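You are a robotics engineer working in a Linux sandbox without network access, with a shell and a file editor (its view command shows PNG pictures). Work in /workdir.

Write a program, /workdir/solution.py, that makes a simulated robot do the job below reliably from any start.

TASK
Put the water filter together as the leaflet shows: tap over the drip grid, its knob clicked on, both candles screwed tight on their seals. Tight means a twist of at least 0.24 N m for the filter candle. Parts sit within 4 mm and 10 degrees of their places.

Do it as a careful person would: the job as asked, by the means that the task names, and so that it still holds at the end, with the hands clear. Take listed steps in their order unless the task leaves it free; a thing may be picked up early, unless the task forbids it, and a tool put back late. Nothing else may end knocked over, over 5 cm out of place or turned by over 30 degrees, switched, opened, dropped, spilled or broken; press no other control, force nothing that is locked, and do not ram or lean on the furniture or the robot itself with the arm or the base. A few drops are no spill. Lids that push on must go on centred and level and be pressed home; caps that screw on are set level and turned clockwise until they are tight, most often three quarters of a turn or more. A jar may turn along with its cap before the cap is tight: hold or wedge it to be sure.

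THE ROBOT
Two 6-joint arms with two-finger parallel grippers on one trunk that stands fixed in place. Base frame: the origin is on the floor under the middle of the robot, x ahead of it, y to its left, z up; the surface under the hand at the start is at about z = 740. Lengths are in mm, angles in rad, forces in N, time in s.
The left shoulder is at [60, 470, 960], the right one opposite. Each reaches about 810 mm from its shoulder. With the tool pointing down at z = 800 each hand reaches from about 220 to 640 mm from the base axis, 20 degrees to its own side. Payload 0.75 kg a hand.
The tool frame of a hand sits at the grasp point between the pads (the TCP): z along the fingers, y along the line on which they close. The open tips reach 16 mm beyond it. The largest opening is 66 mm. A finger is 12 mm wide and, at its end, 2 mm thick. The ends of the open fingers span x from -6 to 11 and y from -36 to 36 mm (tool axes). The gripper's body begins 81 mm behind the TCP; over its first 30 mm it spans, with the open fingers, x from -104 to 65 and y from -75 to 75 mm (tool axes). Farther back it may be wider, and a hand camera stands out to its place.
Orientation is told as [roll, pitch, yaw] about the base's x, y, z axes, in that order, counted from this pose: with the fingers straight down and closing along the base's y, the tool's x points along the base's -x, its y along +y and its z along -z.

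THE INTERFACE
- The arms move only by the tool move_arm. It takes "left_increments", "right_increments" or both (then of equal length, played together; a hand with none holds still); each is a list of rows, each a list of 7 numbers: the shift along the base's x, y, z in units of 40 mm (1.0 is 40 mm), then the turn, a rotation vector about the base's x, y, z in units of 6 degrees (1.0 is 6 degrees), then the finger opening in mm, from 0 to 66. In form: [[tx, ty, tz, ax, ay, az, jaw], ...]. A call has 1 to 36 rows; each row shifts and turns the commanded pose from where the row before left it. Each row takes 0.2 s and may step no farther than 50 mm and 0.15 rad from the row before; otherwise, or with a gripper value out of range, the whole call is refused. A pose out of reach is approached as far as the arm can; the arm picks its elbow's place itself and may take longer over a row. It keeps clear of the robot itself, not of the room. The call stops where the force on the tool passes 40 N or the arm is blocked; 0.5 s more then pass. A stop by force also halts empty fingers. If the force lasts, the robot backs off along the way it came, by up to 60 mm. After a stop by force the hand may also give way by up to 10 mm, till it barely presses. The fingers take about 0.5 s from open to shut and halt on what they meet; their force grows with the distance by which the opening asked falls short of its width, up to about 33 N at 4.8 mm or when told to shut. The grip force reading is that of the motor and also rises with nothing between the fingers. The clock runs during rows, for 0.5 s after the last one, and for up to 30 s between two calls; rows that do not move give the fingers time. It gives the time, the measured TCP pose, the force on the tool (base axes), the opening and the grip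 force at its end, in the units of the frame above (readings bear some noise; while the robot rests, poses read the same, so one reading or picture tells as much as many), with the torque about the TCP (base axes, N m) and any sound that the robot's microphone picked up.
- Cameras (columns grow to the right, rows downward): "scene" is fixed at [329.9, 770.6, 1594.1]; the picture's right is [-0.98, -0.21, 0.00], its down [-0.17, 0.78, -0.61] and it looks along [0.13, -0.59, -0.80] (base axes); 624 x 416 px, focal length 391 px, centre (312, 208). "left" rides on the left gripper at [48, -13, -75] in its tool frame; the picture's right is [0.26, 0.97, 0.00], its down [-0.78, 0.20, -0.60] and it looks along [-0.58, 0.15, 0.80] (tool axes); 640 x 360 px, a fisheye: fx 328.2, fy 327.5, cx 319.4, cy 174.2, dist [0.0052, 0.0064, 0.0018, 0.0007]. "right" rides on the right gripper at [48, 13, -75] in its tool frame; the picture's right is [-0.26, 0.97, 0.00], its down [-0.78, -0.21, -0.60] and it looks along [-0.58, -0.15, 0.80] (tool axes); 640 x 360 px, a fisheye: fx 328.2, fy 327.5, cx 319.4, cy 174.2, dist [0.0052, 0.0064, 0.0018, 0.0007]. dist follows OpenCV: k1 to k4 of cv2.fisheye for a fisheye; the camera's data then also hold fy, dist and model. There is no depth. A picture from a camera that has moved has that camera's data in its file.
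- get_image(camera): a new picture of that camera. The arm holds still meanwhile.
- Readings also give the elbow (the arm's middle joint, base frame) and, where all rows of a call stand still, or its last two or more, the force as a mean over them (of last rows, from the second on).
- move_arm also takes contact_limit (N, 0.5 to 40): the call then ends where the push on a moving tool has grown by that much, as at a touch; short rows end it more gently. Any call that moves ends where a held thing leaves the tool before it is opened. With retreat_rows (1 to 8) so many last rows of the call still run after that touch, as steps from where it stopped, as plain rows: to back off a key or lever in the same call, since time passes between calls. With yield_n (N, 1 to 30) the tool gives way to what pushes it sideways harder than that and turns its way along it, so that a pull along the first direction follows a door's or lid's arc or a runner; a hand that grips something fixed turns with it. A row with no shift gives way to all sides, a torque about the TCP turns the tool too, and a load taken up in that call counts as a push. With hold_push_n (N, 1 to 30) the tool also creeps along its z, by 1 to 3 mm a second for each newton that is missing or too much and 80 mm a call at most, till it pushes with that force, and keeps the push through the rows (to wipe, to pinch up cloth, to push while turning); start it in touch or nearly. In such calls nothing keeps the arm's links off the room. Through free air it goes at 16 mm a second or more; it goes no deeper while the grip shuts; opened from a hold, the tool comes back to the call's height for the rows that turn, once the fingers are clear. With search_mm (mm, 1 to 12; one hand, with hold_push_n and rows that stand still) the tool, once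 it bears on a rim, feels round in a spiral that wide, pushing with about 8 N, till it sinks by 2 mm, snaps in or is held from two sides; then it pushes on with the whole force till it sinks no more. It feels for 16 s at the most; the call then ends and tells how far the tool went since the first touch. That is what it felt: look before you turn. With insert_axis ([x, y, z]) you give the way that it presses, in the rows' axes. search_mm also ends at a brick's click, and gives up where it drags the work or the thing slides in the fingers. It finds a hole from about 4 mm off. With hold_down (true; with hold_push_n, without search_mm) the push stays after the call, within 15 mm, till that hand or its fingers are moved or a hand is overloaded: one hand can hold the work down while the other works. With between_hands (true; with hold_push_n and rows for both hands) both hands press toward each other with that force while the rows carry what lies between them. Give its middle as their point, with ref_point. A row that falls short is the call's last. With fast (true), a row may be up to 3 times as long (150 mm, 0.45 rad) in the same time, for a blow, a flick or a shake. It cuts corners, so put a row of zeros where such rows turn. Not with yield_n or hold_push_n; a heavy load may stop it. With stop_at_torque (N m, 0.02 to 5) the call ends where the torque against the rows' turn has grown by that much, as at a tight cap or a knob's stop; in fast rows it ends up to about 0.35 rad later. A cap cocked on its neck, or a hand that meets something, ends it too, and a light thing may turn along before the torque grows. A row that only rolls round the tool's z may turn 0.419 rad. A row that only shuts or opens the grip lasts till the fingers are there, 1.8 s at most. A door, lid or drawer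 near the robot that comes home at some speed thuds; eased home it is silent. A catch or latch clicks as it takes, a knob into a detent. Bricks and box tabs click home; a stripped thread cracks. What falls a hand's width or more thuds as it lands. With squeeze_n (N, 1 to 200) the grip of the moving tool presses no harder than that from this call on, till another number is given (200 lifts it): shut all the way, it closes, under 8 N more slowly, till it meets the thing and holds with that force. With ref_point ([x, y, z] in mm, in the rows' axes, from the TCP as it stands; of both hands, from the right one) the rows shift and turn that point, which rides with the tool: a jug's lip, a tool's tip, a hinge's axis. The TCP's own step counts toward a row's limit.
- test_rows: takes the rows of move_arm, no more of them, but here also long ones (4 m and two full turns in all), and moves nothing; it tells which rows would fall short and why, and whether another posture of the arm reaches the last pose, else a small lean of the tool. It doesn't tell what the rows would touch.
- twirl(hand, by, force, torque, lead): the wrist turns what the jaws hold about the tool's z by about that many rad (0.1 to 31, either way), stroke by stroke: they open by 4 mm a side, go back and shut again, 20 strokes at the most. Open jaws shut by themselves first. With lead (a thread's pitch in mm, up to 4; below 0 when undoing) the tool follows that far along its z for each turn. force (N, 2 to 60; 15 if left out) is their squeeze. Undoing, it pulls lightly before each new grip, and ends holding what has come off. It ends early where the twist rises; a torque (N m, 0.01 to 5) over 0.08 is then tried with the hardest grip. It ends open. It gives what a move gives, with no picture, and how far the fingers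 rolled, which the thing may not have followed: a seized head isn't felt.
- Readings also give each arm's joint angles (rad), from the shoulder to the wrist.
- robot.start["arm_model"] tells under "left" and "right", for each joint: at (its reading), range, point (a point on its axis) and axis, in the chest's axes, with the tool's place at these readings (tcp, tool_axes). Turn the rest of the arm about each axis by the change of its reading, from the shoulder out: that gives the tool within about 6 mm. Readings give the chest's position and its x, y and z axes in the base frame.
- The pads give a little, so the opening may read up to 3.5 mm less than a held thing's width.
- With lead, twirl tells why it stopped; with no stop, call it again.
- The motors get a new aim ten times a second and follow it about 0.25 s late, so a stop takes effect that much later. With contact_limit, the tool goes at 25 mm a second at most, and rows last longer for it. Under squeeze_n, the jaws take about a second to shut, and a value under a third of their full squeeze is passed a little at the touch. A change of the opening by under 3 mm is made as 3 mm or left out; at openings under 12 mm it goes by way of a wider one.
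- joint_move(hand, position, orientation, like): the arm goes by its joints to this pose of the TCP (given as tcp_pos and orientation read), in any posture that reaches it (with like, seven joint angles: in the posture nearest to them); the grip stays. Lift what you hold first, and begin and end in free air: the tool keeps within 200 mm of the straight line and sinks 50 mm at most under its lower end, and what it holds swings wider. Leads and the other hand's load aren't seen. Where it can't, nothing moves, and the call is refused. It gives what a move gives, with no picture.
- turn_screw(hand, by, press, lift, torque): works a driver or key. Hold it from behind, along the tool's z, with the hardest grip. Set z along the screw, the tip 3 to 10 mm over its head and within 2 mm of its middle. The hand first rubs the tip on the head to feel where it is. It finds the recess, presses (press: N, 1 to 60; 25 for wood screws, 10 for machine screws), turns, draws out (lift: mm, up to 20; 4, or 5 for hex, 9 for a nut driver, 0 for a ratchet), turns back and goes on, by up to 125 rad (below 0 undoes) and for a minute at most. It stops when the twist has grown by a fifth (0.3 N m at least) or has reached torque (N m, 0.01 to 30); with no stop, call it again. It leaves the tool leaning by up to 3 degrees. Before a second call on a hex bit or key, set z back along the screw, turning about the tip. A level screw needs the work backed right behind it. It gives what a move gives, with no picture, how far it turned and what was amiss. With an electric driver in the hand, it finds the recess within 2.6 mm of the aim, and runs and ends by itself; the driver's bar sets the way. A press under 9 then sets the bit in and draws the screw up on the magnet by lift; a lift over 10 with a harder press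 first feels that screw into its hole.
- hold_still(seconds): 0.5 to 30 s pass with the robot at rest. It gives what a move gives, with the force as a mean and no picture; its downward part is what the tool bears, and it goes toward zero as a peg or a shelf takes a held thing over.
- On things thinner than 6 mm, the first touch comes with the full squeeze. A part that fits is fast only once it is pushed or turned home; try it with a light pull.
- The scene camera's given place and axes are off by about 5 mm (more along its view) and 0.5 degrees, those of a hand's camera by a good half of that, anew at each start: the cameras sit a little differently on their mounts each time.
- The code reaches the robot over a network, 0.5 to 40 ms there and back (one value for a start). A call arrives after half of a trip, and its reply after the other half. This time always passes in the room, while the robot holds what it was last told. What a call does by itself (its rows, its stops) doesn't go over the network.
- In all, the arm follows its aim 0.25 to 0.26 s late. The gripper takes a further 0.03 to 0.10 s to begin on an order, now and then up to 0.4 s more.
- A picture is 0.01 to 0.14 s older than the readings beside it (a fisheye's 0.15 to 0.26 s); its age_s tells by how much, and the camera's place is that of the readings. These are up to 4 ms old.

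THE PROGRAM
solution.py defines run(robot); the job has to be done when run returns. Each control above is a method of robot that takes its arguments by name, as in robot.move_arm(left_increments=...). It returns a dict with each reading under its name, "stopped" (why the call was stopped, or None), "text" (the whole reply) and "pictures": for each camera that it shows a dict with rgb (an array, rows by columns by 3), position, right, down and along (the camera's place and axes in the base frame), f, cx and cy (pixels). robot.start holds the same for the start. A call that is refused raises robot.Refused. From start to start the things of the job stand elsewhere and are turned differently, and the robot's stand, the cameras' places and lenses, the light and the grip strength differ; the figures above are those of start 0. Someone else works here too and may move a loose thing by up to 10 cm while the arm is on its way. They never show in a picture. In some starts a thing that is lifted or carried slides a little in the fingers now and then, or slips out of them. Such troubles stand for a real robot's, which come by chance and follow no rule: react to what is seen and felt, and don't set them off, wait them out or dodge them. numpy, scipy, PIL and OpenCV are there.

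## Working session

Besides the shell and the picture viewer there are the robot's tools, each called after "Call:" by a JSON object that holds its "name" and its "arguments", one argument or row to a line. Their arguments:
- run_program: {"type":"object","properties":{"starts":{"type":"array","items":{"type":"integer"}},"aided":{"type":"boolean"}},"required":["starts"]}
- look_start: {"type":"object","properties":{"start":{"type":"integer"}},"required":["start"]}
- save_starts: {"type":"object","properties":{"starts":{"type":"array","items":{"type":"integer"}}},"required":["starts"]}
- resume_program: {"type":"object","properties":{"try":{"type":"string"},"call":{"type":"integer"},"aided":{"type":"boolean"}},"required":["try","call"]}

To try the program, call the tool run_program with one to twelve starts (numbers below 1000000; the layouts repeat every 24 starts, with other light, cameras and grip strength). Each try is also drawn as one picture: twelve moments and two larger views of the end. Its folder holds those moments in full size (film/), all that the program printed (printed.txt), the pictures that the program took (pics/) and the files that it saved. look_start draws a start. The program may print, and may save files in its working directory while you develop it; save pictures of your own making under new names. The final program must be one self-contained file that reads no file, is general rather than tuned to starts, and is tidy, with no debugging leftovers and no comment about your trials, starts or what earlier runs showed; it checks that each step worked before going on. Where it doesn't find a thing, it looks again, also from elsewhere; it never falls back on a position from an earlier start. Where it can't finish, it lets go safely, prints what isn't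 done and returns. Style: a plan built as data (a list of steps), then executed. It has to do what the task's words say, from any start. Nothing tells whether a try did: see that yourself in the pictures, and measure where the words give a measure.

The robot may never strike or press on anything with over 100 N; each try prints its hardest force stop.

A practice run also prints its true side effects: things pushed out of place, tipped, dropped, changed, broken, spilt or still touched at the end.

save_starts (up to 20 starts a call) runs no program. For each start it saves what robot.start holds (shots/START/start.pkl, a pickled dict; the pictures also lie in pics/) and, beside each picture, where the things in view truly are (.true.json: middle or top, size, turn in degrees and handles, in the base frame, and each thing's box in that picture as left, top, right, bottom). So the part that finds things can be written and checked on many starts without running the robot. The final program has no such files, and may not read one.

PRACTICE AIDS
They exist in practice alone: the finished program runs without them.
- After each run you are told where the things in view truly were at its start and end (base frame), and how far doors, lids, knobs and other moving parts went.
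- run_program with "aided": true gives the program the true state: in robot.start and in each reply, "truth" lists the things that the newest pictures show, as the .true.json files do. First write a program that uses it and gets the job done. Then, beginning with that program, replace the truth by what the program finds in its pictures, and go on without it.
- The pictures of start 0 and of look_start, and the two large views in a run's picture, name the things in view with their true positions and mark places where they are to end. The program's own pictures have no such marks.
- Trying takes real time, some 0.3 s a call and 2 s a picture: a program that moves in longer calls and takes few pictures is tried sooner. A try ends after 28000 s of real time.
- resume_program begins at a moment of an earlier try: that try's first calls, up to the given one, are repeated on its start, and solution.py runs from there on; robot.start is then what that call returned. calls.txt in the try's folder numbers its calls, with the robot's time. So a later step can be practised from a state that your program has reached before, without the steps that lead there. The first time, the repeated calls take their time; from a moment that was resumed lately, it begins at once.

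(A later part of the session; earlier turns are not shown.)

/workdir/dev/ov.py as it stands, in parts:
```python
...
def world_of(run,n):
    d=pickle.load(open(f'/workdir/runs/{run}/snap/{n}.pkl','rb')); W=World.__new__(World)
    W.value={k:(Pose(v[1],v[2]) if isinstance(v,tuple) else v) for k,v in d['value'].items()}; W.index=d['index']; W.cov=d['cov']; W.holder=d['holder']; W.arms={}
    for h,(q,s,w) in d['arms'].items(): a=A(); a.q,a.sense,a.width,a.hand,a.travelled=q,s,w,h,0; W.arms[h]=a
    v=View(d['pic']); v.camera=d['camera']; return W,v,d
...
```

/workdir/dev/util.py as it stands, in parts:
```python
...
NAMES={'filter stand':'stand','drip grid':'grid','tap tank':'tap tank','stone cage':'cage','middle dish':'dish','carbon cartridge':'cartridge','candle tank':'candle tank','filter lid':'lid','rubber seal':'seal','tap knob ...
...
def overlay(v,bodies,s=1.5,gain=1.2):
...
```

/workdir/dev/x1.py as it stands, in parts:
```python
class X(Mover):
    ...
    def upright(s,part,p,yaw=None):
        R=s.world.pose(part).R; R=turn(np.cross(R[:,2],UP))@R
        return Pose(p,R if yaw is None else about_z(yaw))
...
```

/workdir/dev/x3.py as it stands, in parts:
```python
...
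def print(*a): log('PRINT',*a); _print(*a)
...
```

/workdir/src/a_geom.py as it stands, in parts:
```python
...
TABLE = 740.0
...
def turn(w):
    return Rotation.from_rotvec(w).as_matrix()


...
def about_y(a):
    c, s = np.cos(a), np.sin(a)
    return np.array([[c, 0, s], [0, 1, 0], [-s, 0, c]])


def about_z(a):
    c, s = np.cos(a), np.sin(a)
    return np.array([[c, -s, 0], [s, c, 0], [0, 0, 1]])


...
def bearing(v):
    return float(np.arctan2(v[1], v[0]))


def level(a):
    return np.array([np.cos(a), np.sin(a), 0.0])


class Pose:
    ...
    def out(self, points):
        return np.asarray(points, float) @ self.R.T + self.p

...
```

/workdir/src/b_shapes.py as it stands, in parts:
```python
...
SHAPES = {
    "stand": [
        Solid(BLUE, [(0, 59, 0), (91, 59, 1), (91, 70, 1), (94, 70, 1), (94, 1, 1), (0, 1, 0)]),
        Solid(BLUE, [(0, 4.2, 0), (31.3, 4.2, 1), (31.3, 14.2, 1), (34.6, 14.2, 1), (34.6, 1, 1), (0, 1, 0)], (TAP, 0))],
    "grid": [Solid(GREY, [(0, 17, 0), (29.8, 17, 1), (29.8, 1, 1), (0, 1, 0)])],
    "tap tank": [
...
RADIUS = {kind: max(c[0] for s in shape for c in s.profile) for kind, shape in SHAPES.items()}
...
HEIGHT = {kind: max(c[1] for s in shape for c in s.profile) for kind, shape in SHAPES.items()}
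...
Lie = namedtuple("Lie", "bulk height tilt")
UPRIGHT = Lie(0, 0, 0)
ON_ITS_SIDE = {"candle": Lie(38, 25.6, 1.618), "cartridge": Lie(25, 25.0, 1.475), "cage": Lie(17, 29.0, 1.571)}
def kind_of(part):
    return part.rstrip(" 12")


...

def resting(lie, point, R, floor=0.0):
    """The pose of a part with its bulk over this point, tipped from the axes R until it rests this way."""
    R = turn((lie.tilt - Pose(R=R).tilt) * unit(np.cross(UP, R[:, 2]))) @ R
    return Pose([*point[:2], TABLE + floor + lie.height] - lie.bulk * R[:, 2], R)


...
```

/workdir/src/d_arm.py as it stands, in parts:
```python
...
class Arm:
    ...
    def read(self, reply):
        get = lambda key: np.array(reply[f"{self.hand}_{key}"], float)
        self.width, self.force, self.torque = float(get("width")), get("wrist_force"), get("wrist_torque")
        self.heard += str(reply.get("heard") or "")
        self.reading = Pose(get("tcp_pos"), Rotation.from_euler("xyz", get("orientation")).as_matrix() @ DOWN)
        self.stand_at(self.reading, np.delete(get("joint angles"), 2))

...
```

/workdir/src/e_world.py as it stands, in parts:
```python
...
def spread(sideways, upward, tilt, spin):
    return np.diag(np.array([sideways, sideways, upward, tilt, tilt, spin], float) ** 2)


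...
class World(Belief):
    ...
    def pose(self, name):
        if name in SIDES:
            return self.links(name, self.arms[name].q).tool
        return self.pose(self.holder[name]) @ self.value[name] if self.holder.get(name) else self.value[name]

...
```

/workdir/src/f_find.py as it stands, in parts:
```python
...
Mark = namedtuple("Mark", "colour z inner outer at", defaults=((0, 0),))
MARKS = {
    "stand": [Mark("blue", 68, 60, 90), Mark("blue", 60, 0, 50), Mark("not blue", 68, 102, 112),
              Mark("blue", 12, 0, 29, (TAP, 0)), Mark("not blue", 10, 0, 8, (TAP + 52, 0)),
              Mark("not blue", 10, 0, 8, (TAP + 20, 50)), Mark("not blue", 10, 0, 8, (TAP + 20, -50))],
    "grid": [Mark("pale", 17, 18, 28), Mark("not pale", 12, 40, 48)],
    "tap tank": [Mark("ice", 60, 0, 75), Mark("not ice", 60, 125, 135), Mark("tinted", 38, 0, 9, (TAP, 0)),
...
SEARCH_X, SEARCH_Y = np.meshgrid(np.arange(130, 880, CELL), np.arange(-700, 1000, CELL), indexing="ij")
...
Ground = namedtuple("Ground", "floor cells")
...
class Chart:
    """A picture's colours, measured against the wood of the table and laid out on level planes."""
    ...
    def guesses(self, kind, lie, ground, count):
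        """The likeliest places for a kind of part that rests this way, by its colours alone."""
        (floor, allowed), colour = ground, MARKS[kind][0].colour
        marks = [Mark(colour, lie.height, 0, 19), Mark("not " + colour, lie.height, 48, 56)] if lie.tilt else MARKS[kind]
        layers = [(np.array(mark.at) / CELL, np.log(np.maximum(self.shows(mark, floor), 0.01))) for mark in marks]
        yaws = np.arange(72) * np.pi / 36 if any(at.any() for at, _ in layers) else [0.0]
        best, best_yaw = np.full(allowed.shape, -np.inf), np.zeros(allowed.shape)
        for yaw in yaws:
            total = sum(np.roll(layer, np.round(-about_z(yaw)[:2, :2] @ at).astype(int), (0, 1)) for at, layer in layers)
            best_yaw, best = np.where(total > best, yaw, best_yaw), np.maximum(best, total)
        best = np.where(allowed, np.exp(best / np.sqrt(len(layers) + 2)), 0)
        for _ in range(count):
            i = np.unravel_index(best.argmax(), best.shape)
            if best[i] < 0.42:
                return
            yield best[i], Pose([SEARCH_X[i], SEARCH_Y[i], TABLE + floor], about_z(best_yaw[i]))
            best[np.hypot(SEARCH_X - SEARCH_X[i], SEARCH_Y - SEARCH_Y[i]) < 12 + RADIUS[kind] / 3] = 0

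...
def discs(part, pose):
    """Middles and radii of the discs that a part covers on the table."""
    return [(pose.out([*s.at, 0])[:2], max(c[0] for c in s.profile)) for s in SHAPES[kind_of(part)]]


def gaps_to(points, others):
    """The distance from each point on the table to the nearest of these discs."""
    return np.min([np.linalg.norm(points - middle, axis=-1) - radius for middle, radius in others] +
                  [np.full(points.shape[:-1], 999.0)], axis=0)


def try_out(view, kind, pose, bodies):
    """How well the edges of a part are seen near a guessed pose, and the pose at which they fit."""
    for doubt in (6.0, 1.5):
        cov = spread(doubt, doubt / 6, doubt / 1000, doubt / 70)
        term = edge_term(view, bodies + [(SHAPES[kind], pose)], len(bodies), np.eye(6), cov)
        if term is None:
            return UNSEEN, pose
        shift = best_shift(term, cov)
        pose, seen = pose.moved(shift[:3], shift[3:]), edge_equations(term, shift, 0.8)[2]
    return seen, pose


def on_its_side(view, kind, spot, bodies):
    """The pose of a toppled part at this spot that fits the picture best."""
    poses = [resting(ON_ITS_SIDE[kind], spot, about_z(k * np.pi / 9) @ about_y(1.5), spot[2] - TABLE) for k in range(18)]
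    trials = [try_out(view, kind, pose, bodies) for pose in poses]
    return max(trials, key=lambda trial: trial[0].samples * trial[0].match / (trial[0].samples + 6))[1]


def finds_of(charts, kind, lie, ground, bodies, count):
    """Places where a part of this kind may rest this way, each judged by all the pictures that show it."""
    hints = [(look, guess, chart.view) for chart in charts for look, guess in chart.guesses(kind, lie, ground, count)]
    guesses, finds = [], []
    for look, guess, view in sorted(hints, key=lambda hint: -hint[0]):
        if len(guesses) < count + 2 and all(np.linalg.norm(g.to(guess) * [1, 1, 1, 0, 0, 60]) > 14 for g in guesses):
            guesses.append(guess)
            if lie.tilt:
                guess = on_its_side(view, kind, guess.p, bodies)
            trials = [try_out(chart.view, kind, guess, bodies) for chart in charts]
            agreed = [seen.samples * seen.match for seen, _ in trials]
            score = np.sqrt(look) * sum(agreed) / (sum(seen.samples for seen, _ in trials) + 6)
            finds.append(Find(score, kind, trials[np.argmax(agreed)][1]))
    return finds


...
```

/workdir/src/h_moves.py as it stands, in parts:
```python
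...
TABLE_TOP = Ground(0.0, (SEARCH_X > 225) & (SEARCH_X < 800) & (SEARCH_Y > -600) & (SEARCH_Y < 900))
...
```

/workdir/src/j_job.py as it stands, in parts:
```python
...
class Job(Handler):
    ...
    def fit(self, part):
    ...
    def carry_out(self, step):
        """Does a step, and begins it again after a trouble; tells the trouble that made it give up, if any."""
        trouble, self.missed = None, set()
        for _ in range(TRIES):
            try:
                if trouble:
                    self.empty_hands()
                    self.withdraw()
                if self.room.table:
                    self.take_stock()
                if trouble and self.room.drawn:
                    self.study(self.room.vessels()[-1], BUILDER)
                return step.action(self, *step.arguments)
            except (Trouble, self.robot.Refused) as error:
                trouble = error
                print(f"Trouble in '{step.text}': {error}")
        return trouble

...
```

```bash
cd /workdir; cat dev/ly.py dev/harness.py dev/x3.py dev/r.py dev/ov.py; OMP_NUM_THREADS=1 python3 dev/ov.py 037_start2027 65r 64r 79r 81r
```

```text
src=open('/workdir/dev/ov.py').read().split("if __name__")[0]; exec(src)
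run=sys.argv[1]; kind=sys.argv[2]; charts=[]
for n in sys.argv[3:]:
    W,v,d=world_of(run,n); W.fit(v); charts.append(Chart(v))
known=[(kind_of(p),W.pose(p)) for p in W.parts]; bodies=[(SHAPES[k],p) for k,p in known]
taken=[disc for k,p in known for disc in discs(k,p)]
g=Ground(0.,TABLE_TOP.cells&(gaps_to(np.dstack([SEARCH_X,SEARCH_Y]),taken)>RADIUS[kind]-12))
for lie in (UPRIGHT,ON_ITS_SIDE[kind]):
    t=time.time()
    for f in finds_of(charts,kind,lie,g,bodies,1 if lie.tilt else 5): print('%.2f'%f.score,f.pose.out([0,0,HEIGHT[kind]/2]).round(1),'tilt %.2f head %.0f'%(f.pose.tilt,np.degrees(bearing(f.pose.R[:,2]))))
    print('t',time.time()-t)
F=search(charts,[kind],known,TABLE_TOP,True); print([(round(f.score,2),f.pose.p.round(),f.pose.tilt) for f in F])
ims=[cv2.resize(overlay(c.view,[(SHAPES[f.kind],f.pose) for f in F],s=1.5,gain=1.4),(960,540)) for c in charts[:2]]
cv2.imwrite('/tmp/ov.png',np.vstack(ims))


# ======== dev harness
import pickle, time, os, traceback
exec(open('/workdir/dev/util.py').read())
LOG=open('dev.txt','w'); T0=time.time(); LOG.write(time.ctime()+' cpus %d\n'%os.cpu_count())
def log(*a):
    LOG.write(f'{time.time()-T0:4.0f} #{Rec.n} '+' '.join(str(x) for x in a)+'\n'); LOG.flush()
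class Rec:
    n=0; truth=None
    def __init__(s,r): s.r=r; s.start=r.start; s.Refused=r.Refused; s.calls=[]; Rec.truth=r.start.get('truth'); Rec.pic=r.start.get('pictures',{}).get('scene')
    def __getattr__(s,name):
        def f(**k):
            o=getattr(s.r,name)(**k); Rec.n+=1; Rec.last=o
            if name=='get_image': Rec.truth=o.get('truth'); Rec.pic=o['pictures'][k['camera']]
            s.calls.append((name,k,{a:b for a,b in o.items() if a not in('pictures','truth')}))
            extra=[l for l in o.get('text','').split('\n') if not l.startswith(('stops so far','left_','right_','clock','chest','left joints','right joints')) and l.strip()] if name!='get_image' else []
            if extra: log('   TEXT',name,' | '.join(extra)[:400])
            return o
        return f
NF=[0]
_fit=World.fit
def fit(self,view,parts=None):
    NF[0]+=1; before={p:self.pose(p) for p in self.parts}; c0=self.frame(view.camera)[0]; v0=dict(self.value)
    snap=dict(value=dict(self.value),index=dict(self.index),cov=self.cov.astype(np.float64),holder=dict(self.holder),arms={h:(a.q,a.sense,a.width) for h,a in self.arms.items()},pic=Rec.pic,camera=view.camera,parts=parts,truth=Rec.truth)
    enc=lambda v:('P',v.p,v.R) if isinstance(v,Pose) else v
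    snap['value']={k:enc(v) for k,v in snap['value'].items()}
    os.makedirs('snap',exist_ok=True); pickle.dump(snap,open(f'snap/{NF[0]}.pkl','wb'))
    seen=_fit(self,view); d=c0.to(view.pose); tr=truth_things(Rec.truth or []); out=[]
    for p,x in seen.items():
        P=self.pose(p); e=''; c=[t for k,t in tr if k==kind_of(p)]
        if c:
            t=min(c,key=lambda t:np.linalg.norm(t.p-P.p)); h=HEIGHT[kind_of(p)]/2; ee=P.out([0,0,h])-t.out([0,0,h]); e=' e%.1f,%.1f,%.1f'%tuple(ee)
            if p in('stand','tap tank'): e+=' y%.1f'%np.degrees(wrap(P.yaw-t.yaw))
            if t.true_tilt or P.tilt>0.015: e+=' t%.1f/%d'%(np.degrees(P.tilt),t.true_tilt)
        mv=np.linalg.norm(v0[p].p-self.value[p].p)
        if self.holder[p] or mv>0.4 or (x.match<0.4 and x.samples>15) or P.p[2]>745 or p=='stand': out.append(f"{p}{'*' if self.holder[p] else ''}:{x.samples:.0f}/{x.match:.2f}{f'/a{x.aside:.0f}' if x.aside else ''} m{mv:.1f}{e}")
    log(f'  look{NF[0]}',view.camera[0],np.round(d[:3],1),np.round(d[3:]*1e3),'; '.join(out))
    return seen
World.fit=fit
_follow=Arm.follow
def follow(self,path,wrench=None,learn=0):
    r=_follow(self,path,wrench,learn); a=chain(self.hand,path[-1]).tool; d=a.to(chain(self.hand,self.q).tool)
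    log('  mv',self.hand[0],len(path),np.round(a.p).astype(int),'err',np.round(d[:3],1),np.round((self.q-path[-1])*1e3).astype(int),'F',np.round(self.force).astype(int),'w',self.width,'push' if wrench is not None else '',r[:70])
    return r
Arm.follow=follow
def traced(cls,*names):
    for n in names:
        def w(f,n=n):
            def g(self,*a,**k):
                log(n.upper(),*[(np.round(x.p).astype(int) if isinstance(x,Pose) else x) for x in a]); return f(self,*a,**k)
            return g
        if hasattr(cls,n): setattr(cls,n,w(getattr(cls,n)))
def seed_truth(W,truth):
    T={}
    for k,p in truth_things(truth):
        n=k if k not in('seal','candle') else k+(' 2' if k+' 1' in T else ' 1'); T[n]=p; W.put_down(n,p,1.0)
def enc(v):
    if isinstance(v,Pose): return {'__P':(v.p,v.R)}
    if isinstance(v,dict): return {k:enc(x) for k,x in v.items()}
    if isinstance(v,list): return [enc(x) for x in v]
    return v
def dec(v):
    if isinstance(v,dict): return Pose(*v['__P']) if '__P' in v else {k:dec(x) for k,x in v.items()}
    if isinstance(v,list): return [dec(x) for x in v]
    return v
SKIP=('first_sight','robot','arms','world','space','room','partner')
def save_state(s,tag=''):
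    os.makedirs('state',exist_ok=True); f=lambda o:enc({k:v for k,v in o.__dict__.items() if k not in SKIP})
    pickle.dump(dict(job=f(s),world=f(s.world),arms={h:f(a) for h,a in s.arms.items()},nf=NF[0],room={k:(tuple(v) if k=='table' else v) for k,v in f(s.room).items()}),open(f'state/{Rec.n}.pkl','wb')); log('=== STATE',Rec.n,tag)
def load_state(cls,r,run,call):
    d=pickle.load(open(f'/workdir/runs/{run}/state/{call}.pkl','rb')); s=cls.__new__(cls); s.__dict__.update(dec(d['job'])); s.robot=r; s.arms={}
    for h,a in d['arms'].items(): A=Arm.__new__(Arm); A.__dict__.update(dec(a)); A.robot=r; s.arms[h]=A
    for h,A in s.arms.items(): A.partner=s.arms[other_than(h)]; A.__dict__.setdefault('aim_known',True)
    W=World.__new__(World); W.__dict__.update(dec(d['world'])); W.robot=r; W.arms=s.arms; s.world=W; s.space=Space(W); s.room=Room(W,s.space); s.room.__dict__.update(dec(d['room'])); s.room.table=Table(*s.room.table); Rec.n=call; NF[0]=d['nf']
    return s
def tr_dump(*kinds):
    for t in Rec.truth or []:
        if NAMES.get(t['name']) in kinds: log('   TRUE',t['name'],t['centre'],t['yaw'],t['tilt'],t['foot_top_z'])

_search=search
def search(charts,wanted,known,allowed,fallen):
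    t=time.time(); F=_search(charts,wanted,known,allowed,fallen); log('SEARCH',round(allowed.floor),len(charts),f'{time.time()-t:.0f}s',wanted if len(wanted)<5 else '','; '.join(f'{f.kind} {f.score:.2f} {f.pose.p[:2].round()} {f.pose.yaw:.2f} tilt {f.pose.tilt:.2f}' for f in F)); return F
traced(Job,'pick','insert','lower','leave','drag','set_down','take_rim','twist','tighten','empty_hands','stand_down','rummage','study','found_in_seat')
_seek=Job.seek
def seek(s,parts,charts=()):
    if parts: log('SEEK',parts); tr_dump(*[kind_of(p) for p in parts])
    return _seek(s,parts,charts)
Job.seek=seek
_fault=Job.fault
def fault(s,part):
    f=_fault(s,part); P=s.world.pose(part)
    if f<8: log('FAULT',part,'%.2f'%f,np.round(s.misfit(part),1),'tilt %.3f'%P.tilt,'yaw %.1f'%np.degrees(wrap(P.yaw-s.world.pose('stand').yaw))); tr_dump(kind_of(part),kind_of(SEATS[part].on))
    return f
Job.fault=fault
_lower=Job.lower
def lower(s,part,facing):
    log('offered',np.round(s.misfit(part),1)); _lower(s,part,facing); log('lowered',np.round(s.misfit(part),1))
Job.lower=lower
_roll=Arm.roll
def roll(s,a):
    r=_roll(s,a); log('  roll %.2f q6 %.3f lag %.0f T'%(a,s.q[5],1000*(joints_for(s.hand,s.aim)[5]-s.q[5])),s.torque,s.reading.p,s.width,r); return r
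Arm.roll=roll
_print=print
def print(*a): log('PRINT',*a); _print(*a)
def go(s,first=0,last=99):
    try:
        for k,step in list(enumerate(PLAN))[first:last]:
            log('STEP',k,step.text,'clock',Rec.last['clock'] if Rec.n and hasattr(Rec,'last') and 'clock' in Rec.last else '')
            if s.carry_out(step): s.stand_down(); print('Not done from',step.text); break
            save_state(s,f'before step {k+1}')
            if k==0: log('table',s.room.table)
        s.world.take('scene'); tr_dump(*SHAPES)
    except Exception: log(traceback.format_exc()); _print('CRASH')
def run(robot):
    go(Job(Rec(robot)))
# ov.py run n [n...]: overlay of the belief after fitting on snapshot n
exec(open('/workdir/dev/common.py').read())
class A: pass
def world_of(run,n):
    d=pickle.load(open(f'/workdir/runs/{run}/snap/{n}.pkl','rb')); W=World.__new__(World)
    W.value={k:(Pose(v[1],v[2]) if isinstance(v,tuple) else v) for k,v in d['value'].items()}; W.index=d['index']; W.cov=d['cov']; W.holder=d['holder']; W.arms={}
    for h,(q,s,w) in d['arms'].items(): a=A(); a.q,a.sense,a.width,a.hand,a.travelled=q,s,w,h,0; W.arms[h]=a
    v=View(d['pic']); v.camera=d['camera']; return W,v,d
if __name__=='__main__':
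    ims=[]
    for n in sys.argv[2:]:
        raw=n.endswith('r'); n=n.rstrip('r')
        W,v,d=world_of(sys.argv[1],n); seen=W.fit(v)
        print(n,{p:(round(s.samples),round(s.match,2)) for p,s in seen.items()})
        im=overlay(v,[] if raw else [(SHAPES[kind_of(p)],W.pose(p)) for p in W.parts],s=1.5,gain=1.4); im=cv2.resize(im,(960,540)); cv2.putText(im,n,(5,20),0,0.7,(0,255,255),2); ims.append(im)
    if len(ims)%2 and len(ims)>1: ims.append(0*ims[0])
    cv2.imwrite('/tmp/ov.png',ims[0] if len(ims)==1 else np.vstack([np.hstack(ims[i:i+2]) for i in range(0,len(ims),2)]))
65 {'candle tank': (225, np.float64(0.68)), 'stand': (124, np.float64(0.69)), 'candle 2': (39, np.float64(0.74)), 'seal 1': (25, np.float64(0.62)), 'candle 1': (22, np.float64(0.75)), 'grid': (19, np.float64(0.7))}
64 {'tap tank': (114, np.float64(0.18)), 'stand': (100, np.float64(0.62)), 'candle tank': (91, np.float64(0.67)), 'dish': (89, np.float64(0.44)), 'lid': (35, np.float64(0.78)), 'cage': (26, np.float64(0.78)), 'cartridge': (26, np.float64(0.65)), 'seal 1': (20, np.float64(0.47)), 'seal 2': (18, np.float64(0.55)), 'candle 2': (16, np.float64(0.63)), 'knob': (13, np.float64(0.73)), 'candle 1': (12, np.float64(0.71)), 'grid': (11, np.float64(0.71))}
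79 {'dish': (246, np.float64(0.57)), 'cartridge': (43, np.float64(0.66)), 'knob': (30, np.float64(0.69))}
81 {'dish': (242, np.float64(0.63)), 'cartridge': (58, np.float64(0.65))}
```

View /tmp/ov.png

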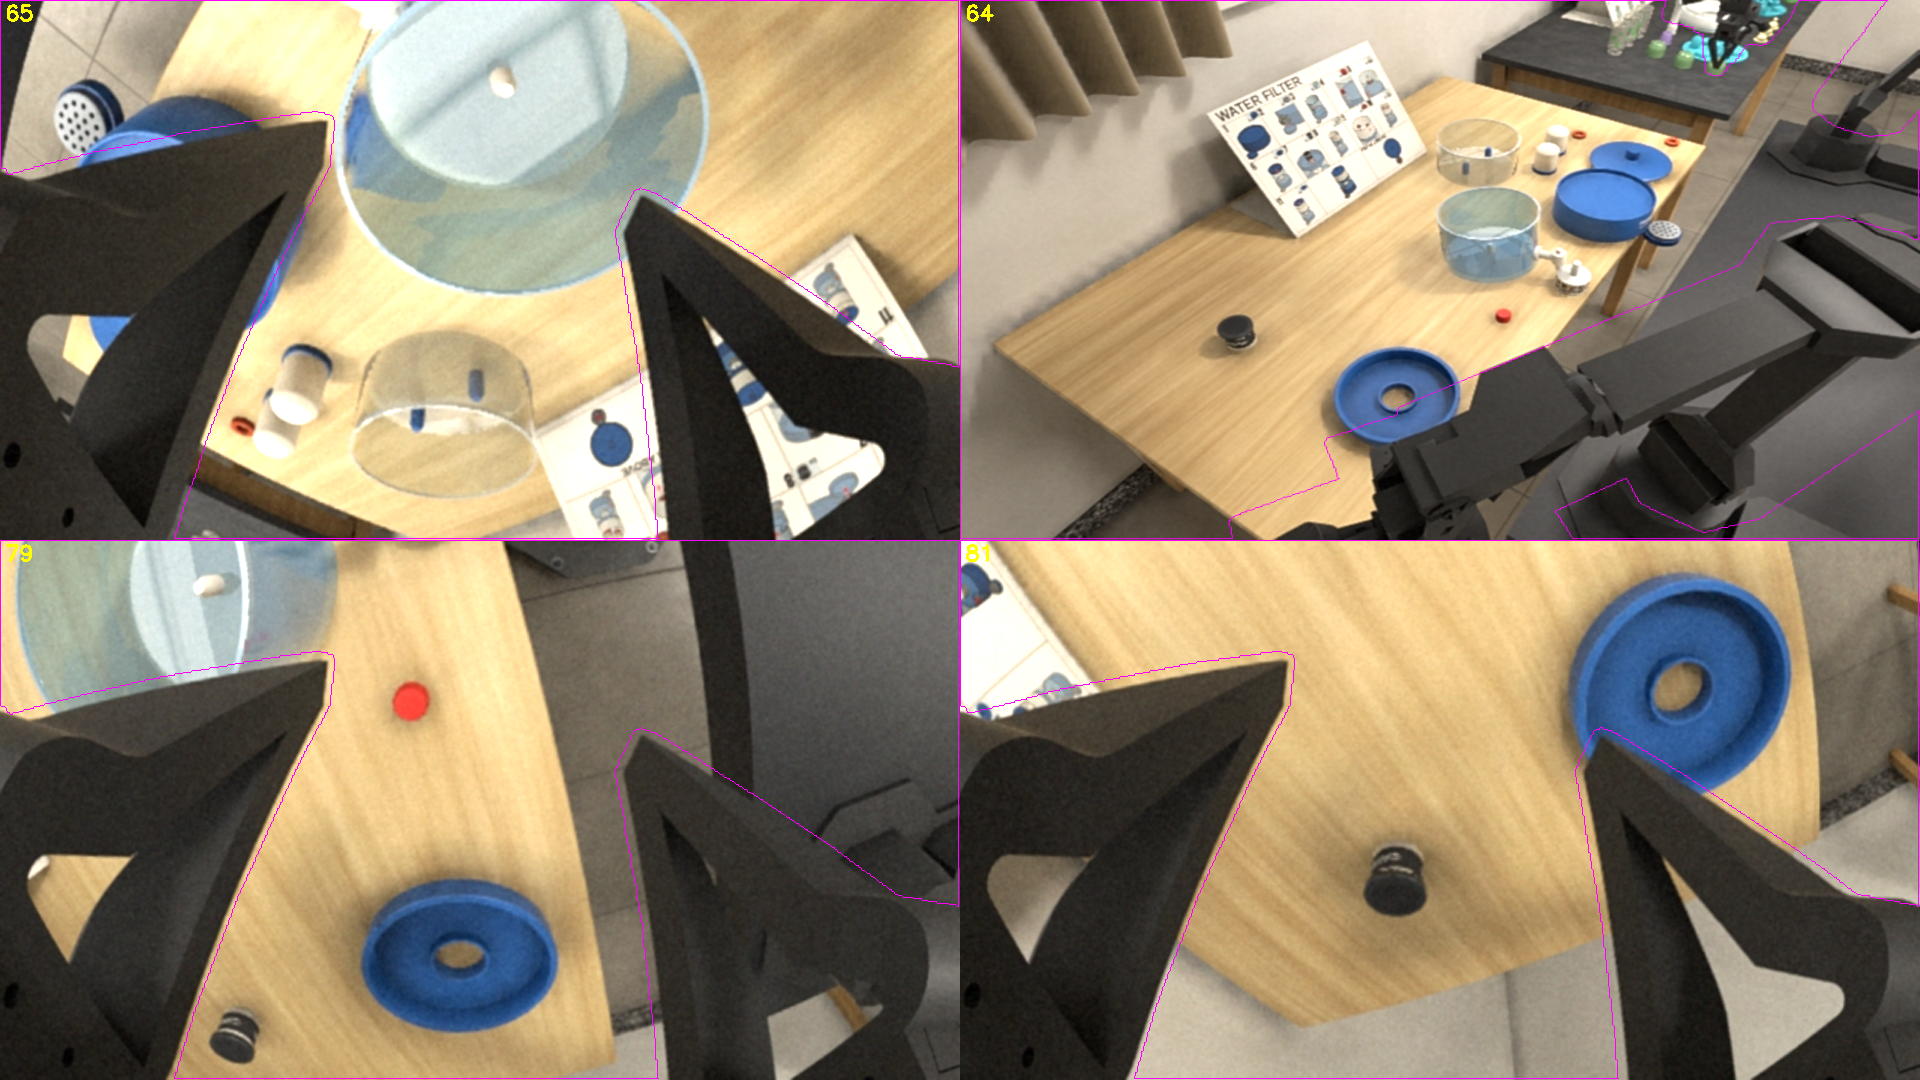

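```bash
cd /workdir; cp -r src dev/src_bak8; for d in runs/02[0-9]_* runs/03[0-9]_*; do if grep -q "left the tool\|does not sit well in" $d/printed.txt 2>/dev/null; then echo "$(basename $d): $(grep -h 'left the tool\|does not sit well in' $d/printed.txt | sed -e "s/Trouble in '//" -e "s/': the/ |/" -e 's/hand was stopped in//' -e 's/(.*hand): the held.*//' | cut -c1-70 | tr '\n' ';')"; grep -h -A1 "SEEK" $d/dev.txt 2>/dev/null| grep TRUE | head -2 | cut -c10-110; fi; done; ls runs | wc -l; cat src/a_geom.py | sed -n 1,87p
```

```text
021_start2: set the tap tank on the stand, its tap over the grid | left hand was s;
022_start9: put a seal on the second stud | right hand was stopped ;
024_start10: set a candle on the first stud | right  row 7 ;
    TRUE filter lid [424.0, -356.0, 762.0] 91.0 0 [740.0, 785.0]
    TRUE filter lid [424.0, -356.0, 762.0] 91.0 0 [740.0, 785.0]
024_start12: draw the stand within reach of both hands | right  row 7 ;
    TRUE filter lid [425.0, -357.0, 762.0] 91.0 0 [740.0, 785.0]
    TRUE filter lid [425.0, -357.0, 762.0] 91.0 0 [740.0, 785.0]
025_start113: hang the cartridge in the dish | left  row 10 ;hang the cartridge in the dish | left  row 8 ;
    TRUE rubber seal [413.0, -8.0, 744.0] 91.0 0 [740.0, 749.0]
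025_start117: set the tap tank on the stand, its tap over the grid | left  row 7 ;
025_start119: set the middle dish on the tap tank | left  row 7 ;
   TRUE filter stand [572.0, 68.0, 776.0] -90.0 0 [740.0, 812.0]
   TRUE filter candle [442.0, -91.0, 776.0] 81.0 0 [740.0, 812.0]
030_start207: set the tap tank on the stand, its tap over the grid | left  row 7 ;
   TRUE stone cage [395.0, 327.0, 774.0] 87.0 0 [740.0, 808.0]
032_start312: set a candle on the first stud | right  row 7 ;set a candle on the first stud | right  row 7 ;
    TRUE filter candle [562.0, -437.0, 776.0] 70.0 0 [740.0, 812.0]
    TRUE filter candle [562.0, -437.0, 776.0] 70.0 0 [740.0, 812.0]
032_start318: set the candle tank on the dish | right  row 12 ;
   TRUE stone cage [496.0, 277.0, 774.0] 88.0 0 [740.0, 808.0]
    TRUE candle tank [559.0, -114.0, 788.0] -78.0 0 [740.0, 836.0]
032_start323: set a candle on the first stud | right  row 7 ;
   TRUE drip grid [433.0, 165.0, 749.0] 119.0 0 [740.0, 758.0]
036_start1007: set the middle dish on the tap tank | left  row 13 ;
036_start1008: set the candle tank on the dish | right  row 8 ;
036_start1011: draw the stand within reach of both hands | right  row 10 ;
037_start2027: set the tap tank on the stand, its tap over the grid | left  row 8 ;set the tap tank on the stand, its tap over the grid | left  row 18 ;
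    TRUE tap tank [596.0, 269.0, 799.0] -64.0 0 [740.0, 858.0]
    TRUE tap tank [466.0, 107.0, 813.0] -84.0 8 [738.0, 888.0]
126
"""Assembles the gravity water filter in the order of its leaflet, with two arms and three cameras."""
from collections import namedtuple
from itertools import product

import cv2
import numpy as np
from scipy.linalg import block_diag
from scipy.optimize import linear_sum_assignment
from scipy.spatial import cKDTree
from scipy.spatial.transform import Rotation

UP = np.array([0.0, 0.0, 1.0])
TABLE = 740.0


# ---------------------------------------------------------------- poses

def turn(w):
    return Rotation.from_rotvec(w).as_matrix()


def turn_of(R):
    return Rotation.from_matrix(R).as_rotvec()


def about_y(a):
    c, s = np.cos(a), np.sin(a)
    return np.array([[c, 0, s], [0, 1, 0], [-s, 0, c]])


def about_z(a):
    c, s = np.cos(a), np.sin(a)
    return np.array([[c, -s, 0], [s, c, 0], [0, 0, 1]])


def wrap(a):
    return (a + np.pi) % (2 * np.pi) - np.pi


def unit(v):
    return v / (np.linalg.norm(v, axis=-1, keepdims=True) + 1e-12)


def bearing(v):
    return float(np.arctan2(v[1], v[0]))


def level(a):
    return np.array([np.cos(a), np.sin(a), 0.0])


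class Pose:
    """A rigid frame: origin p (mm) and axes R (columns)."""

    def __init__(self, p=(0, 0, 0), R=None):
        self.p = np.array(p, float)
        self.R = np.eye(3) if R is None else np.array(R, float)

    def __matmul__(self, other):
        return Pose(self.p + self.R @ other.p, self.R @ other.R)

    def inv(self):
        return Pose(-self.R.T @ self.p, self.R.T)

    def out(self, points):
        return np.asarray(points, float) @ self.R.T + self.p

    def into(self, points):
        return (np.asarray(points, float) - self.p) @ self.R

    def moved(self, shift, w=(0, 0, 0)):
        return Pose(self.p + shift, turn(w) @ self.R)

    def up(self, height):
        return Pose(self.p + height * UP, self.R)

    def to(self, other):
        """Shift and rotation vector that lead from this pose to the other."""
        return np.r_[other.p - self.p, turn_of(other.R @ self.R.T)]

    @property
    def yaw(self):
        return bearing(self.R[:, 0])

    @property
    def tilt(self):
        return float(np.arccos(np.clip(self.R[2, 2], -1, 1)))
```

```bash
cd /workdir; python3 - <<'E'
import re
def sub(f,a,b):
    s=open(f).read(); assert s.count(a)==1,(f,a,s.count(a)); open(f,'w').write(s.replace(a,b))
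sub('src/b_shapes.py','''def resting(lie, point, R, floor=0.0):''','''def leans(pose):
    return 0.04 < pose.tilt <= 1


def lies_after_fall(kind):
    """The other ways than upright in which a part may come to rest: on its side or, if wide, propped on something."""
    if RADIUS[kind] > 50:
        return [Lie(HEIGHT[kind] / 2, HEIGHT[kind] / 2 * np.cos(a) + RADIUS[kind] * np.sin(a), a) for a in (0.14, 0.35)]
    return [ON_ITS_SIDE[kind]] if kind in ON_ITS_SIDE else []


def resting(lie, point, R, floor=0.0):''')
sub('src/f_find.py','''        marks = [Mark(colour, lie.height, 0, 19), Mark("not " + colour, lie.height, 48, 56)] if lie.tilt else MARKS[kind]
''','''        marks = [mark._replace(z=mark.z + lie.height - lie.bulk) for mark in MARKS[kind]]
        if lie.tilt > 1:
            marks = [Mark(colour, lie.height, 0, 19), Mark("not " + colour, lie.height, 48, 56)]
''')
sub('src/f_find.py','''    for doubt in (6.0, 1.5):
        cov = spread(doubt, doubt / 6, doubt / 1000, doubt / 70)
''','''    shares = (1, 0.7, 0.01, 1 / 70) if leans(pose) else (1, 1 / 6, 0.001, 1 / 70)
    for doubt in (6.0, 1.5):
        cov = doubt ** 2 * spread(*shares)
''')
sub('src/f_find.py','''def on_its_side(view, kind, spot, bodies):
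    """The pose of a toppled part at this spot that fits the picture best."""
    poses = [resting(ON_ITS_SIDE[kind], spot, about_z(k * np.pi / 9) @ about_y(1.5), spot[2] - TABLE) for k in range(18)]
''','''def tipped(view, kind, lie, upright, bodies):
    """A part is tipped from an upright pose to all sides, until it rests this way; tells what fits the picture best."""
    ways = np.linspace(0, 2 * np.pi, 18 if lie.tilt > 1 else 8, endpoint=False)
    poses = [resting(lie, upright.p, turn(0.1 * level(way)) @ upright.R, upright.p[2] - TABLE) for way in ways]
''')
sub('src/f_find.py','''guess = on_its_side(view, kind, guess.p, bodies)''','''guess = tipped(view, kind, lie, guess, bodies)''')
E
cat > dev/ly.py <<'E'
src=open('/workdir/dev/ov.py').read().split("if __name__")[0]; exec(src)
run=sys.argv[1]; kind=sys.argv[2]; charts=[]
for n in sys.argv[3:]:
    W,v,d=world_of(run,n); W.fit(v); charts.append(Chart(v))
known=[(kind_of(p),W.pose(p)) for p in W.parts]; bodies=[(SHAPES[k],p) for k,p in known]
taken=[disc for k,p in known if RADIUS[k]>50 for disc in discs(k,p)]
g=Ground(0.,TABLE_TOP.cells&(gaps_to(np.dstack([SEARCH_X,SEARCH_Y]),taken)>0))
print([(t['name'],t['centre'],t['yaw'],t['tilt']) for t in d['truth'] or [] if NAMES.get(t['name'])==kind])
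A=[]
for lie in [UPRIGHT]+lies_after_fall(kind):
    t=time.time()
    for f in finds_of(charts,kind,lie,g,bodies,1 if lie.tilt else 5): A.append(f); print('%.2f'%f.score,f.pose.out([0,0,HEIGHT[kind]/2]).round(1),'yaw %.0f tilt %.2f head %.0f low %.1f'%(np.degrees(f.pose.yaw),f.pose.tilt,np.degrees(bearing(f.pose.R[:,2])),f.pose.p[2]-RADIUS[kind]*np.sin(f.pose.tilt)))
    print('t',time.time()-t)
F=[max(A,key=lambda f:f.score)] if A else []
ims=[cv2.resize(overlay(c.view,[(SHAPES[f.kind],f.pose) for f in F],s=1.5,gain=1.4),(960,540)) for c in charts[:2]]
cv2.imwrite('/tmp/ov.png',np.vstack(ims))
E
cat dev/common.py | head -20; export OMP_NUM_THREADS=1; python3 dev/ly.py 037_start2027 "tap tank" 65 66;  python3 dev/ly.py 037_start2027 "tap tank" 73 74;  python3 dev/ly.py 037_start2027 "tap tank" 65 66 67 68 69 70 72
```

```text
import pickle,glob,sys,os,json,time
for f in sorted(glob.glob('/workdir/src/[a-z]_*.py')): exec(compile(open(f).read(),f,'exec'))
exec(open('/workdir/dev/util.py').read())
[('tap tank', [466.0, 107.0, 813.0], -84.0, 8)]
0.38 [501.  103.7 799.7] yaw -78 tilt 0.04 head -7 low 737.9
0.11 [548.2  41.  798.2] yaw -107 tilt 0.01 head 1 low 739.1
0.12 [511.7  39.5 797.4] yaw -9 tilt 0.01 head -26 low 738.2
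0.33 [503.1 101.  795.7] yaw 125 tilt 0.01 head -71 low 736.1
0.13 [574.8  62.8 799.2] yaw 87 tilt 0.01 head 106 low 740.1
0.12 [511.9  48.3 797.8] yaw -2 tilt 0.01 head -73 low 738.6
0.15 [541.2  -9.2 799.6] yaw 32 tilt 0.00 head 29 low 741.0
t 2.170567274093628
0.51 [494.9 110.8 811.1] yaw 44 tilt 0.14 head 1 low 741.2
0.16 [544.7  69.1 811.4] yaw -110 tilt 0.19 head 171 low 737.4
t 3.1913256645202637
0.51 [494.9 110.9 811.1] yaw -72 tilt 0.14 head 0 low 741.3
0.22 [516.1  98.3 806.1] yaw -122 tilt 0.38 head -138 low 718.9
t 2.9376168251037598
[('tap tank', [466.0, 107.0, 813.0], -84.0, 8)]
0.15 [554.8  48.6 798.4] yaw -100 tilt 0.00 head -43 low 739.8
0.12 [575.6 200.3 798. ] yaw -18 tilt 0.01 head 3 low 739.1
0.16 [509.6  49.  798.4] yaw 13 tilt 0.00 head 35 low 739.6
0.24 [530.2 105.9 800. ] yaw 127 tilt 0.01 head 144 low 740.4
0.16 [623.1 224.7 798.5] yaw 108 tilt 0.01 head 68 low 739.5
0.11 [419.2 148.8 797.7] yaw -158 tilt 0.00 head 171 low 738.8
0.14 [520.2   1.1 797.9] yaw 34 tilt 0.00 head 79 low 739.3
t 1.7026686668395996
0.22 [547.1  87.9 808.9] yaw -101 tilt 0.28 head 139 low 728.6
0.19 [575.9 192.1 823.6] yaw -14 tilt 0.07 head 45 low 759.1
t 1.9963464736938477
0.24 [532.  169.4 810. ] yaw -31 tilt 0.53 head 14 low 714.7
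0.23 [529.2 109.7 821. ] yaw -124 tilt 0.19 head -164 low 746.9
t 2.1932432651519775
[('tap tank', [466.0, 107.0, 813.0], -84.0, 8)]
0.37 [501.  103.7 799.7] yaw -78 tilt 0.04 head -7 low 737.9
0.15 [536.3  53.5 797.7] yaw -91 tilt 0.00 head 164 low 739.1
0.15 [527.1  23.  799.7] yaw 11 tilt 0.01 head 74 low 740.4
0.18 [601.7  17.8 799.2] yaw 45 tilt 0.00 head -13 low 740.4
0.16 [525.9  41.7 797.3] yaw -18 tilt 0.01 head -46 low 738.1
0.15 [529.6  52.7 798.3] yaw -53 tilt 0.00 head 25 low 739.4
0.33 [503.1 101.  795.7] yaw 125 tilt 0.01 head -71 low 736.1
t 5.684216737747192
0.49 [494.9 110.8 811.1] yaw 44 tilt 0.14 head 1 low 741.2
0.24 [530.   82.2 799.3] yaw -95 tilt 0.07 head 128 low 734.9
0.28 [577.1  35.9 801.1] yaw 29 tilt 0.34 head -7 low 716.5
t 6.607521295547485
0.49 [494.9 110.9 811.1] yaw -72 tilt 0.14 head 0 low 741.3
0.26 [516.1  80.5 813.4] yaw -99 tilt 0.67 head 117 low 712.8
0.24 [547.   50.  809.5] yaw 44 tilt 0.50 head -3 low 716.0
t 6.927377223968506
```

```bash
cd /workdir; cat > dev/ly2.py <<'E'
src=open('/workdir/dev/ov.py').read().split("if __name__")[0]; exec(src)
run=sys.argv[1]; kind=sys.argv[2]
for n in sys.argv[3:]:
    W,v,d=world_of(run,n); W.fit(v); c=Chart(v)
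    known=[(kind_of(p),W.pose(p)) for p in W.parts if p!=kind]; bodies=[(SHAPES[k],p) for k,p in known]
    taken=[disc for k,p in known if RADIUS[k]>50 for disc in discs(k,p)]
    g=Ground(0.,TABLE_TOP.cells&(gaps_to(np.dstack([SEARCH_X,SEARCH_Y]),taken)>0))
    for lie in [UPRIGHT]+lies_after_fall(kind)[:1]:
        print(n,v.camera[0],lie.tilt,['%.2f %s %.0f'%(l,p.p[:2].round(),np.degrees(p.yaw)) for l,p in c.guesses(kind,lie,g,3)])
E
OMP_NUM_THREADS=1 python3 dev/ly2.py 037_start2027 "tap tank" 64 65 67 72 73 74 75 79 85 87 89 91;OMP_NUM_THREADS=1 python3 dev/ov.py 037_start2027 67r 73r 74r 85r
```

```text
64 s 0 ['0.91 [550.  50.] -100', '0.87 [511.  35.] -45', '0.85 [517.  77.] -175']
64 s 0.14 ['0.91 [544.  65.] -100', '0.88 [505.  50.] -40', '0.86 [508.  92.] 115']
65 left 0 ['0.97 [523.  95.] -75', '0.83 [571.  62.] 90', '0.82 [508.  56.] 0']
65 left 0.14 ['0.96 [511.  89.] 45', '0.86 [550.  74.] 80', '0.80 [541. 119.] -165']
67 left 0 ['0.88 [607.  17.] 45', '0.81 [601.  65.] -140', '0.81 [523.  98.] 150']
67 left 0.14 ['0.89 [577.  41.] 30', '0.82 [520. 107.] 145', '0.82 [586.  83.] -140']
72 s 0 ['0.94 [547.  50.] -100', '0.89 [508.  35.] 10', '0.81 [523.  -4.] 30']
72 s 0.14 ['0.94 [544.  65.] -100', '0.90 [505.  50.] -50', '0.81 [514.   8.] 30']
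73 right 0 ['0.89 [586. 191.] -20', '0.84 [622. 215.] 105', '0.79 [514. 140.] -125']
73 right 0.14 ['0.90 [568. 182.] -20', '0.83 [607. 197.] 105', '0.79 [514. 122.] -145']
74 s 0 ['0.91 [547.  50.] -100', '0.87 [508.  35.] 10', '0.85 [517.  86.] 125']
74 s 0.14 ['0.91 [541.  65.] -100', '0.87 [502.  47.] -40', '0.86 [511.  95.] 125']
75 right 0 ['0.70 [481. 146.] -100', '0.69 [466.  77.] 165', '0.67 [436. 134.] -70']
75 right 0.14 ['0.69 [487. 137.] -105', '0.68 [469.  62.] 165', '0.66 [445. 128.] -75']
79 left 0 ['0.85 [544. 101.] -10', '0.74 [571. 134.] -55', '0.73 [547.  59.] 20']
79 left 0.14 ['0.84 [529. 101.] -10', '0.75 [550. 137.] 180', '0.72 [535.  59.] 20']
85 right 0 ['0.89 [586. 191.] -20', '0.84 [622. 215.] 105', '0.80 [571. 230.] 50']
85 right 0.14 ['0.90 [568. 182.] -20', '0.83 [607. 197.] 105', '0.79 [514. 122.] -145']
87 right 0 ['0.70 [559. 200.] 65', '0.68 [559. 158.] -100', '0.65 [601. 191.] 85']
87 right 0.14 ['0.70 [550. 179.] 65', '0.66 [568. 140.] -105', '0.66 [523. 146.] -85']
89 right 0 ['0.87 [475.  59.] 130', '0.86 [502. 137.] -125', '0.84 [511. 179.] -165']
89 right 0.14 ['0.87 [490. 116.] -125', '0.86 [469.  35.] 130', '0.84 [505. 155.] -165']
91 left 0 ['0.88 [598.   5.] 40', '0.82 [490. 131.] -140', '0.82 [436. 140.] -155']
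91 left 0.14 ['0.89 [568.  35.] 20', '0.82 [595.   2.] 55', '0.82 [454. 110.] 180']
67 {'dish': (288, np.float64(0.62)), 'candle tank': (89, np.float64(0.6)), 'stand': (68, np.float64(0.66)), 'cage': (46, np.float64(0.67)), 'knob': (28, np.float64(0.63)), 'candle 2': (25, np.float64(0.75)), 'candle 1': (20, np.float64(0.79)), 'cartridge': (18, np.float64(0.75)), 'seal 1': (7, np.float64(0.74))}
73 {'stand': (268, np.float64(0.55)), 'dish': (133, np.float64(0.52)), 'candle tank': (89, np.float64(0.72)), 'cage': (61, np.float64(0.7)), 'candle 2': (50, np.float64(0.78)), 'candle 1': (39, np.float64(0.76)), 'lid': (35, np.float64(0.79)), 'knob': (19, np.float64(0.78)), 'cartridge': (14, np.float64(0.62))}
74 {'stand': (100, np.float64(0.61)), 'candle tank': (93, np.float64(0.67)), 'dish': (81, np.float64(0.46)), 'lid': (33, np.float64(0.75)), 'cage': (26, np.float64(0.78)), 'cartridge': (26, np.float64(0.65)), 'seal 1': (20, np.float64(0.5)), 'candle 2': (16, np.float64(0.62)), 'knob': (13, np.float64(0.72)), 'candle 1': (12, np.float64(0.69)), 'grid': (11, np.float64(0.7))}
85 {'stand': (258, np.float64(0.54)), 'dish': (132, np.float64(0.52)), 'candle tank': (94, np.float64(0.69)), 'cage': (61, np.float64(0.66)), 'candle 2': (50, np.float64(0.78)), 'candle 1': (39, np.float64(0.8)), 'lid': (35, np.float64(0.78)), 'knob': (19, np.float64(0.78)), 'cartridge': (14, np.float64(0.6))}
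```

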